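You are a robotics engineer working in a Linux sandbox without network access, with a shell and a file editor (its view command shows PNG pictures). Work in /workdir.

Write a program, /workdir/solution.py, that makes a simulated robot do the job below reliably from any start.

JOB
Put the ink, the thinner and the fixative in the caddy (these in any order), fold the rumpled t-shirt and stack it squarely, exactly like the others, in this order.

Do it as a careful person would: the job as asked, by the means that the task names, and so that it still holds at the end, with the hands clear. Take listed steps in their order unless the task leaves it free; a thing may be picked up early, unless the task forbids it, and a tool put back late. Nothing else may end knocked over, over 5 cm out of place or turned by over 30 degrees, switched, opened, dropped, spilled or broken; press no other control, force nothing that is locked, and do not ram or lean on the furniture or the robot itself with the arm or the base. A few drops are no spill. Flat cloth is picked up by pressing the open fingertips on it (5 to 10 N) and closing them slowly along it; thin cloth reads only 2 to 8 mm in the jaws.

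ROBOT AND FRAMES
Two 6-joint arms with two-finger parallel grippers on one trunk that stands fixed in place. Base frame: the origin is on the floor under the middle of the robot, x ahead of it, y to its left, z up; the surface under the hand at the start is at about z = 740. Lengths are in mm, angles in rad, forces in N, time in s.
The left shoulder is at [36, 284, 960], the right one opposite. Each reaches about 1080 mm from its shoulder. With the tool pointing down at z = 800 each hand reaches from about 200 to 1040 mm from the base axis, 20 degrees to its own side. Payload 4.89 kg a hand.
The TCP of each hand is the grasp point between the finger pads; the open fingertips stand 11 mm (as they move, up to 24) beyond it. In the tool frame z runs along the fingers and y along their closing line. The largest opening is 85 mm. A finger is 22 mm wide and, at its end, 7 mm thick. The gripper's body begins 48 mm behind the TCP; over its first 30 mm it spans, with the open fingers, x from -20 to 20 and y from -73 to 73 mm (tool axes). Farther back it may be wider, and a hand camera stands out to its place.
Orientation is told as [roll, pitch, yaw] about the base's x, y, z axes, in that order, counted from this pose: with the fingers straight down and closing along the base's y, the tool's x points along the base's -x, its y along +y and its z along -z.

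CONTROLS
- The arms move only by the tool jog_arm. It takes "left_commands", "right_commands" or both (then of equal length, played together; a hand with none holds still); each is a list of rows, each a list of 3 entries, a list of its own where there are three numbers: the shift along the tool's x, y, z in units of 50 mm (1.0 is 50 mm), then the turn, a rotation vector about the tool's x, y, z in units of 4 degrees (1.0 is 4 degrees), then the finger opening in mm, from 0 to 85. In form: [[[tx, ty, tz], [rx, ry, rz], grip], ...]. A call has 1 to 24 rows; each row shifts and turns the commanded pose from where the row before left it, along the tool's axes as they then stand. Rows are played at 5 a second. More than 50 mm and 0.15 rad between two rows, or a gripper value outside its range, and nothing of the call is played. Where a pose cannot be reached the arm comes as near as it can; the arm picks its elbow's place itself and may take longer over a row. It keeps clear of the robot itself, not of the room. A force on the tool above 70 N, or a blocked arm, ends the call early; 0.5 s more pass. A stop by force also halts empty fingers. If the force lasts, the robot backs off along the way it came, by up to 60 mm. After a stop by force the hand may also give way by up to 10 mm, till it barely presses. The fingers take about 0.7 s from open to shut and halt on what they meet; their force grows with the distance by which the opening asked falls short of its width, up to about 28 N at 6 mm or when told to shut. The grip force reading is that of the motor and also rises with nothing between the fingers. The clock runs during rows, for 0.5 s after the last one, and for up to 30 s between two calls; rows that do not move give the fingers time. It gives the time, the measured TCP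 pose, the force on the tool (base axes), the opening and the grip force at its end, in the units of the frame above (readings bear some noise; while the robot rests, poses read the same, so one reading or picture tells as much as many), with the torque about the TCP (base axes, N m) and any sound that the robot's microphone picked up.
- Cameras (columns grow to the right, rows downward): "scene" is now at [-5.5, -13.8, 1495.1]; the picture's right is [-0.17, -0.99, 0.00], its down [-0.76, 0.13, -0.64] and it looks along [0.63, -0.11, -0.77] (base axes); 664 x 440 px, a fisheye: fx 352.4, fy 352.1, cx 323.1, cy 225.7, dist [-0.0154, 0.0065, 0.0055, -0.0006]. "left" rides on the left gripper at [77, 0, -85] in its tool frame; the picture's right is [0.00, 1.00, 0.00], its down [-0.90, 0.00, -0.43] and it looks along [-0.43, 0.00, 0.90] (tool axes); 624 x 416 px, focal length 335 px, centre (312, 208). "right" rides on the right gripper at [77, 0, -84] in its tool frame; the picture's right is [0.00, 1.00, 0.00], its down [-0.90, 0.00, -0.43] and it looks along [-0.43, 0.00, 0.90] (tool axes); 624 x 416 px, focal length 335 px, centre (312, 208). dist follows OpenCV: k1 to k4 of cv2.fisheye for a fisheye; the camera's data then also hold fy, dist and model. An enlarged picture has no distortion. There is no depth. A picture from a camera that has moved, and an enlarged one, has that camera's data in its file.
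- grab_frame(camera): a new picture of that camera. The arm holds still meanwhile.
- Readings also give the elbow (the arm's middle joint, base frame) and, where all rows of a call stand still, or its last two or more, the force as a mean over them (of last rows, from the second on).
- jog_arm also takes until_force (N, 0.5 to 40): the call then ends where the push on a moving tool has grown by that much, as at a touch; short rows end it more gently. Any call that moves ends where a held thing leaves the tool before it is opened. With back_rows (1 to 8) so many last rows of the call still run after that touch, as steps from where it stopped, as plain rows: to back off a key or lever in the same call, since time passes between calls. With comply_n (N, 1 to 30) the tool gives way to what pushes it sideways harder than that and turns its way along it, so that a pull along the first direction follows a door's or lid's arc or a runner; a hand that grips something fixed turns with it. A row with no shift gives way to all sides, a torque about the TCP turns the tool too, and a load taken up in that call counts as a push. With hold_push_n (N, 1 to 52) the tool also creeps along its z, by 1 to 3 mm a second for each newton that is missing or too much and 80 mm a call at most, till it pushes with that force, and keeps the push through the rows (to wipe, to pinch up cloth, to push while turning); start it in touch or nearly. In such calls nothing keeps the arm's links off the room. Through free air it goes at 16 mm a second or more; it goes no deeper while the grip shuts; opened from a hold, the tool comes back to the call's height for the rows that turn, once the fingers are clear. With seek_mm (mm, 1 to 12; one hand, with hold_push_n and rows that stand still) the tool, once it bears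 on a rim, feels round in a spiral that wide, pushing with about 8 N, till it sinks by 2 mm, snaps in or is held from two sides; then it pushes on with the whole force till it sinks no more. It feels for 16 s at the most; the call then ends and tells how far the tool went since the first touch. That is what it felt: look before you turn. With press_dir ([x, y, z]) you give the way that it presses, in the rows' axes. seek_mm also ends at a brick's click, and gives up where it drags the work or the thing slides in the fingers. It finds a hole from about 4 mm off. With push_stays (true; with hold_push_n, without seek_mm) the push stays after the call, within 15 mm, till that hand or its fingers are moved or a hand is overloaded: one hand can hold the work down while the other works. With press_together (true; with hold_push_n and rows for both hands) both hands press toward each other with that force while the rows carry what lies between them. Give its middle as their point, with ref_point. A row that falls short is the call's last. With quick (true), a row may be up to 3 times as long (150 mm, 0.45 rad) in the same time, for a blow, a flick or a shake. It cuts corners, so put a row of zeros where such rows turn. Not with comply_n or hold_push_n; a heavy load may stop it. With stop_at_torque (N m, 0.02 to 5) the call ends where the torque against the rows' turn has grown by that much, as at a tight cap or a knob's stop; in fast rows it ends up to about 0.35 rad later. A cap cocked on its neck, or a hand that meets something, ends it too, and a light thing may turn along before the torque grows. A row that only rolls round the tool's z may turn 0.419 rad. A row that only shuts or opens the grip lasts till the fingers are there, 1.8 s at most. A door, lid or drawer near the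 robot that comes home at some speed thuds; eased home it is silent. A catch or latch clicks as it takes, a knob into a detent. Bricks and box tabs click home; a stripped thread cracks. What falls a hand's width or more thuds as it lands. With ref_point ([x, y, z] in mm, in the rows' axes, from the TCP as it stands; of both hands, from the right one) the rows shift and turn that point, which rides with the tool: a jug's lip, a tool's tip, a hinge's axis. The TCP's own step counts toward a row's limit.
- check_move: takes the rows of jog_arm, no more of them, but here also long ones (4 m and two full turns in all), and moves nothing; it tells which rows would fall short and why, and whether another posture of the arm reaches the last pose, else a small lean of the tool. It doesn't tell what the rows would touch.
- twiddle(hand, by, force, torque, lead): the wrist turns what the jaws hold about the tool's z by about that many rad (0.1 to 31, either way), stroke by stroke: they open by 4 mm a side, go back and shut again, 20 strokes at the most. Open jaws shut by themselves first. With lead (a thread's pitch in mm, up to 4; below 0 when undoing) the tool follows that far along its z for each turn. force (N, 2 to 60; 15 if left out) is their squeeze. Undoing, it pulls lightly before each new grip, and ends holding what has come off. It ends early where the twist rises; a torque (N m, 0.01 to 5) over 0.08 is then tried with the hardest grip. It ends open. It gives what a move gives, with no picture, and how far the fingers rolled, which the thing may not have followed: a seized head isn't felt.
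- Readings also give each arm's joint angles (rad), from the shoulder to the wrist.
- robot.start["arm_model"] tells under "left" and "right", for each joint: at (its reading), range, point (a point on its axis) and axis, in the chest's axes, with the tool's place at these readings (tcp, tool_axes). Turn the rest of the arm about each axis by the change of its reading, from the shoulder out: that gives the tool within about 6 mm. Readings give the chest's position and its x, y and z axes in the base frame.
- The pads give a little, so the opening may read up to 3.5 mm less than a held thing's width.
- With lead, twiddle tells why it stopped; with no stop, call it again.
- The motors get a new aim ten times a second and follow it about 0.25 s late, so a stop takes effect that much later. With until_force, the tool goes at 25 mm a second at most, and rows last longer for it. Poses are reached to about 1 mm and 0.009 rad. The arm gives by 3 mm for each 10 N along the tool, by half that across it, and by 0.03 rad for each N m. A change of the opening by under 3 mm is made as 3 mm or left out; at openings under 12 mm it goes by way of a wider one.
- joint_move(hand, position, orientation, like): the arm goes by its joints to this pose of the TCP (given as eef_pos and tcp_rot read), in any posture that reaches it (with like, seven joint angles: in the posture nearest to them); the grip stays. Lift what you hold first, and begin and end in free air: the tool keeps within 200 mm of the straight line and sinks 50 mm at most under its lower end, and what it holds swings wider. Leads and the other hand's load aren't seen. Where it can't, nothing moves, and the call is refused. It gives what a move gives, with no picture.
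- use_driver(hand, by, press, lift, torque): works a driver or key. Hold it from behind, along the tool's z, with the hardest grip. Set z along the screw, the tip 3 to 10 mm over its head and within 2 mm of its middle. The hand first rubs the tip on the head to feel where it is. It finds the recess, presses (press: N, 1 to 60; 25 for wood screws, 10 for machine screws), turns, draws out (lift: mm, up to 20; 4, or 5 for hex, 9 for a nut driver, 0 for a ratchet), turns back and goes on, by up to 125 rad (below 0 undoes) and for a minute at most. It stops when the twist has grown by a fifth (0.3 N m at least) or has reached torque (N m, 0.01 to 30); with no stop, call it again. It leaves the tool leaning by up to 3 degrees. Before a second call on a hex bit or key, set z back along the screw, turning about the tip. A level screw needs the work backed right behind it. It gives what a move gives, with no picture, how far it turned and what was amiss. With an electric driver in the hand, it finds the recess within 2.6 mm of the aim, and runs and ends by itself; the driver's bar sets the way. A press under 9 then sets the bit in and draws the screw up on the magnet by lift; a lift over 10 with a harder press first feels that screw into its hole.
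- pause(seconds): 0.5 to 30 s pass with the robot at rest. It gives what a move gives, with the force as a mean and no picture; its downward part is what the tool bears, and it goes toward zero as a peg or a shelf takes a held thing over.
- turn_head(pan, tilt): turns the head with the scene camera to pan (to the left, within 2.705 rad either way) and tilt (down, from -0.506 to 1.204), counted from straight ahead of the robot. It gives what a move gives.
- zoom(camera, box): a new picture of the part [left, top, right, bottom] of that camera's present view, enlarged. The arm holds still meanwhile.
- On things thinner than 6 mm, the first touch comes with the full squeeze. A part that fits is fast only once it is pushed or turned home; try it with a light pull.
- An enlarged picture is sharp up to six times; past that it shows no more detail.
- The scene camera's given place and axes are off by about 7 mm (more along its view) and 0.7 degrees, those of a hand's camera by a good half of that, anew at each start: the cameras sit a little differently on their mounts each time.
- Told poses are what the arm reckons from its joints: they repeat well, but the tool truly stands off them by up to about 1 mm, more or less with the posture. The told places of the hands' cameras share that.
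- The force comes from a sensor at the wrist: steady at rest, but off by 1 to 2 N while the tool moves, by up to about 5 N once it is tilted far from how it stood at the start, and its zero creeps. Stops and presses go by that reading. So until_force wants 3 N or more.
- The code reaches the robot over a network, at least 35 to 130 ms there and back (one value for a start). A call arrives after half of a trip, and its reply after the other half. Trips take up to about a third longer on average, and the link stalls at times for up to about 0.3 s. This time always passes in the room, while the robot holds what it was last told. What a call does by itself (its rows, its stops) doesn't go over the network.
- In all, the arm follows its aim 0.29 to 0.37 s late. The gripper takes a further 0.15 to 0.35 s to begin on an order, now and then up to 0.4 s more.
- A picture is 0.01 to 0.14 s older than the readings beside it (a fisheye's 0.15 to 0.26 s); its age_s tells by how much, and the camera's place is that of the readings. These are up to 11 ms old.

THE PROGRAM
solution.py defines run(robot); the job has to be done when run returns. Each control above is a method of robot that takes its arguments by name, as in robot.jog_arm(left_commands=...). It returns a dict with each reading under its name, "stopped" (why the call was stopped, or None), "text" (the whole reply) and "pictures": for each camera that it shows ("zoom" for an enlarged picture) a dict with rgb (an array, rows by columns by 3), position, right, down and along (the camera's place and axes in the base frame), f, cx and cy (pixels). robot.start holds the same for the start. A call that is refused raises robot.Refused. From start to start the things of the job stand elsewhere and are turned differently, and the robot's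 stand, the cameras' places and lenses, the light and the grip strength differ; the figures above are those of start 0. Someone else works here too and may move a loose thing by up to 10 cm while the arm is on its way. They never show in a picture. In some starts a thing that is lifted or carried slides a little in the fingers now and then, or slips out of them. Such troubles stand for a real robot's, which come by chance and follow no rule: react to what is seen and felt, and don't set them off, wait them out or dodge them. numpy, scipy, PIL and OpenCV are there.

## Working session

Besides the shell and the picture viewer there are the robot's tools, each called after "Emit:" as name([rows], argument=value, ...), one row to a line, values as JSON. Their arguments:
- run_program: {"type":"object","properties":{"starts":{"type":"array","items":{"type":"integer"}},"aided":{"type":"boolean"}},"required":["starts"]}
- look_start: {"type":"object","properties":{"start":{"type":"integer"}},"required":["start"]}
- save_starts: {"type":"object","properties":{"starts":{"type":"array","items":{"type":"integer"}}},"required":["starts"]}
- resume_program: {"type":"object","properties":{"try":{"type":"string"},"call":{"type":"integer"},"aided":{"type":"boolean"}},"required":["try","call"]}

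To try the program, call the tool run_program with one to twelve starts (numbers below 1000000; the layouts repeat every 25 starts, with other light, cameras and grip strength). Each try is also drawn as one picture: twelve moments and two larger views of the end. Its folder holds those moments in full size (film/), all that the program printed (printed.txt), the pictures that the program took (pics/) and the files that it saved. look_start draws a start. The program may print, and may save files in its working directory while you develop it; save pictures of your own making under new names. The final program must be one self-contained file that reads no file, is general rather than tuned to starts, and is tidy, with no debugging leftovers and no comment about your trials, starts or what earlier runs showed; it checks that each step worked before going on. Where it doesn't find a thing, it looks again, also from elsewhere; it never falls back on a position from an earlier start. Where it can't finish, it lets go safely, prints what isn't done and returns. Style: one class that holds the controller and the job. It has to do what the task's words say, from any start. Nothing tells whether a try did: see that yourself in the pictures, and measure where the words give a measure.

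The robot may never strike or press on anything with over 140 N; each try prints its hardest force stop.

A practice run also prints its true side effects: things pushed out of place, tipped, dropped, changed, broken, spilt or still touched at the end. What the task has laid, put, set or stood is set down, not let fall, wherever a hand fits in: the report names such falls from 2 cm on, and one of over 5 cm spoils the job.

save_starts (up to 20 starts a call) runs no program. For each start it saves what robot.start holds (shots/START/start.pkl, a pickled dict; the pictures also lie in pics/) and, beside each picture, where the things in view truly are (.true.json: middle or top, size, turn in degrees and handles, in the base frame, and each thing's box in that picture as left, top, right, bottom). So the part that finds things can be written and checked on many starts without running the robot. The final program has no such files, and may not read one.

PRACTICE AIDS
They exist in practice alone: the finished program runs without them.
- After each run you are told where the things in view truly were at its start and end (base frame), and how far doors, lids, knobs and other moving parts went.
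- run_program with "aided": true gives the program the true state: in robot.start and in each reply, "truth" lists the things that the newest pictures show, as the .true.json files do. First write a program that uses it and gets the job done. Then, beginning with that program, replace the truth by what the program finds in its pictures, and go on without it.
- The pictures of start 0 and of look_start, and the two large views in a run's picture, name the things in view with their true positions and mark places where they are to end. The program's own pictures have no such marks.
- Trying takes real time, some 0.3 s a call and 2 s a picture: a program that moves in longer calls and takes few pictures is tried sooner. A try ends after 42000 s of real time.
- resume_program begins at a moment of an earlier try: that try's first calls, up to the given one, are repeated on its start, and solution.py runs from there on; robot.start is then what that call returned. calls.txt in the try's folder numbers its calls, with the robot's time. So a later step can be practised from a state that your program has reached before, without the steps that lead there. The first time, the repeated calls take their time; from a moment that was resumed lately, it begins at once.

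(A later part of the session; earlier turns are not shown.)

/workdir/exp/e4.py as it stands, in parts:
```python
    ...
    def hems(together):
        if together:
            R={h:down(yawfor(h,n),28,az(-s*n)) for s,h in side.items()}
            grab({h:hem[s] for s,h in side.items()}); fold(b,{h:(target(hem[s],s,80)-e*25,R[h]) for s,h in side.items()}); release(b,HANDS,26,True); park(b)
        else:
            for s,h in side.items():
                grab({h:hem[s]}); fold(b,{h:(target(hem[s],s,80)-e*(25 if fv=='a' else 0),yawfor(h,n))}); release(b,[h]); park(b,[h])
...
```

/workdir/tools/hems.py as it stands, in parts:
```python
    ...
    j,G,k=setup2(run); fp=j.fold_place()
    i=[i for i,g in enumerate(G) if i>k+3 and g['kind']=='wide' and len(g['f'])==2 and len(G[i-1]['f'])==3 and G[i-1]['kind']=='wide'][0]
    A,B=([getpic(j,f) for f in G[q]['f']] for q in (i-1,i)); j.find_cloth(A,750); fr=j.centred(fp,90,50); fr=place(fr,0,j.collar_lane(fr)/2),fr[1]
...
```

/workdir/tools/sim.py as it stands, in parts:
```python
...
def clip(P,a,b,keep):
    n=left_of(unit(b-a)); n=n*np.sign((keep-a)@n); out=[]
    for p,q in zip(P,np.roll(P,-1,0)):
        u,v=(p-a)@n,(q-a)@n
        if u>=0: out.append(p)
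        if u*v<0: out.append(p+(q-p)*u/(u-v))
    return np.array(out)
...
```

```bash
cd /workdir; export OMP_NUM_THREADS=1; python3 - <<'E'
s=open('tools/hems.py').read()
a=s.index("    i=[i for i,g"); b=s.index("    A,B=")
s=s[:a]+"""    G=[h for g in G for h in ([dict(g,f=g['f'][:-2]),dict(g,f=g['f'][-2:])] if len(g['f'])>3 else [g])]
    i=[i for i,g in enumerate(G) if i>k+3 and g['kind']=='wide' and len(g['f'])==2 and G[i+1]['kind']=='scene'][0]-1
"""+s[b:]
open('tools/hems.py','w').write(s)
E
python3 tools/hems.py h020 020_start{250,253,255,257,260,263,265,270,271,272,274} > /tmp/h1.txt 2>&1 & python3 tools/hems.py h019 019_start{227,229,232,234,236,238,239,241,243,245,248} > /tmp/h2.txt 2>&1; wait; cat /tmp/h1.txt /tmp/h2.txt | tr -d "'" | sed 's/\.0//g'
```

```text
020_start250 end 448 room 50 (l, [420, 68], [51, 68], lean, [[0, -22], [18, -22]], yaw, -90) (r, [420, -64], [51, -64], lean, [[-0, 22], [18, 22]], yaw, 90)
020_start253 end 439 room 52 (l, [411, 61], [60, 61], lean, [[-0, -22], [18, -22]], yaw, -90) (r, [411, -73], [60, -73], lean, [[0, 22], [18, 22]], yaw, 90)
020_start255 end 432 room 32 (l, [404, 69], [67, 69], lean, [[0, -22], [0, -22]], yaw, -90) (r, [404, -59], [67, -59], lean, [[8, 31], [-0, 22]], yaw, 85)
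020_start257 end 436 room 53 (l, [408, 73], [63, 69], lean, [[2, -21], [35, -22]], yaw, -90) (r, [408, -72], [63, -69], lean, [[0, 22], [35, 22]], yaw, 90)
020_start260 end 421 room 53 (l, [393, 68], [78, 68], lean, [[0, -22], [18, -22]], yaw, -90) (r, [393, -71], [78, -70], lean, [[-0, 22], [18, 22]], yaw, 90)
020_start263 end 437 room 40 (l, [409, 76], [62, 72], lean, [[0, -22], [18, -22]], yaw, -90) (r, [409, -69], [62, -66], lean, [[-0, 22], [18, 22]], yaw, 90)
020_start265 end 440 room 52 (l, [412, 60], [59, 60], lean, [[0, -22], [32, -23]], yaw, -90) (r, [412, -73], [59, -73], lean, [[-0, 22], [35, 22]], yaw, 90)
020_start270 end 434 room 38 (l, [406, 69], [65, 69], lean, [[0, -22], [18, -22]], yaw, -90) (r, [406, -66], [65, -66], lean, [[-0, 22], [18, 22]], yaw, 90)
020_start271 end 434 room 41 (l, [406, 72], [65, 70], lean, [[15, -23], [18, -22]], yaw, -65) (r, [406, -71], [65, -68], lean, [[19, 28], [18, 22]], yaw, -115)
020_start272 end 435 room 34 (l, [407, 75], [64, 75], lean, [[-0, -22], [18, -22]], yaw, -90) (r, [407, -60], [64, -60], lean, [[0, 22], [18, 22]], yaw, 90)
020_start274 end 439 room 37 (l, [411, 62], [60, 62], lean, [[-0, -22], [18, -22]], yaw, -90) (r, [411, -65], [60, -65], lean, [[0, 22], [18, 22]], yaw, 90)
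019_start227 end 430 room 24 (l, [402, 74], [69, 73], lean, [[25, -16], [35, -22]], yaw, -40) (r, [402, -67], [69, -65], lean, [[17, 35], [35, 22]], yaw, -110)
019_start229 end 442 room 53 (l, [414, 76], [57, 70], lean, [[0, -22], [18, -22]], yaw, -90) (r, [414, -73], [57, -68], lean, [[-0, 22], [18, 22]], yaw, 90)
019_start232 end 447 room 53 (l, [419, 59], [52, 59], lean, [[-0, -22], [35, -22]], yaw, -90) (r, [419, -66], [52, -66], lean, [[0, 22], [35, 22]], yaw, 90)
019_start234 end 443 room 37 (l, [415, 58], [56, 58], lean, [[0, -22], [35, -22]], yaw, -90) (r, [415, -64], [56, -64], lean, [[-0, 22], [35, 22]], yaw, 90)
019_start236 end 431 room 32 (l, [403, 68], [68, 68], lean, [[-0, -22], [18, -22]], yaw, -90) (r, [403, -60], [68, -60], lean, [[8, 30], [18, 22]], yaw, 85)
019_start238 end 433 room 40 (l, [405, 54], [66, 54], lean, [[-0, -22], [18, -22]], yaw, -90) (r, [405, -61], [66, -61], lean, [[0, 22], [18, 22]], yaw, 90)
019_start239 end 447 room 45 (l, [419, 65], [52, 65], lean, [[-0, -22], [18, -22]], yaw, -90) (r, [419, -68], [52, -68], lean, [[0, 22], [18, 22]], yaw, 90)
019_start241 end 439 room 53 (l, [411, 70], [60, 70], lean, [[-0, -22], [18, -22]], yaw, -90) (r, [411, -61], [60, -61], lean, [[0, 22], [18, 22]], yaw, 90)
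019_start243 end 441 room 40 (l, [413, 75], [58, 74], lean, [[0, -22], [0, -22]], yaw, -90) (r, [413, -64], [58, -64], lean, [[-0, 22], [-0, 22]], yaw, 90)
019_start245 end 446 room 40 (l, [418, 57], [53, 57], lean, [[0, -22], [35, -22]], yaw, -90) (r, [418, -71], [53, -71], lean, [[-0, 22], [35, 22]], yaw, 90)
019_start248 end 434 room 41 (l, [406, 68], [65, 68], lean, [[8, -22], [18, -22]], yaw, -80) (r, [406, -55], [65, -55], lean, [[0, 22], [18, 22]], yaw, 90)
```

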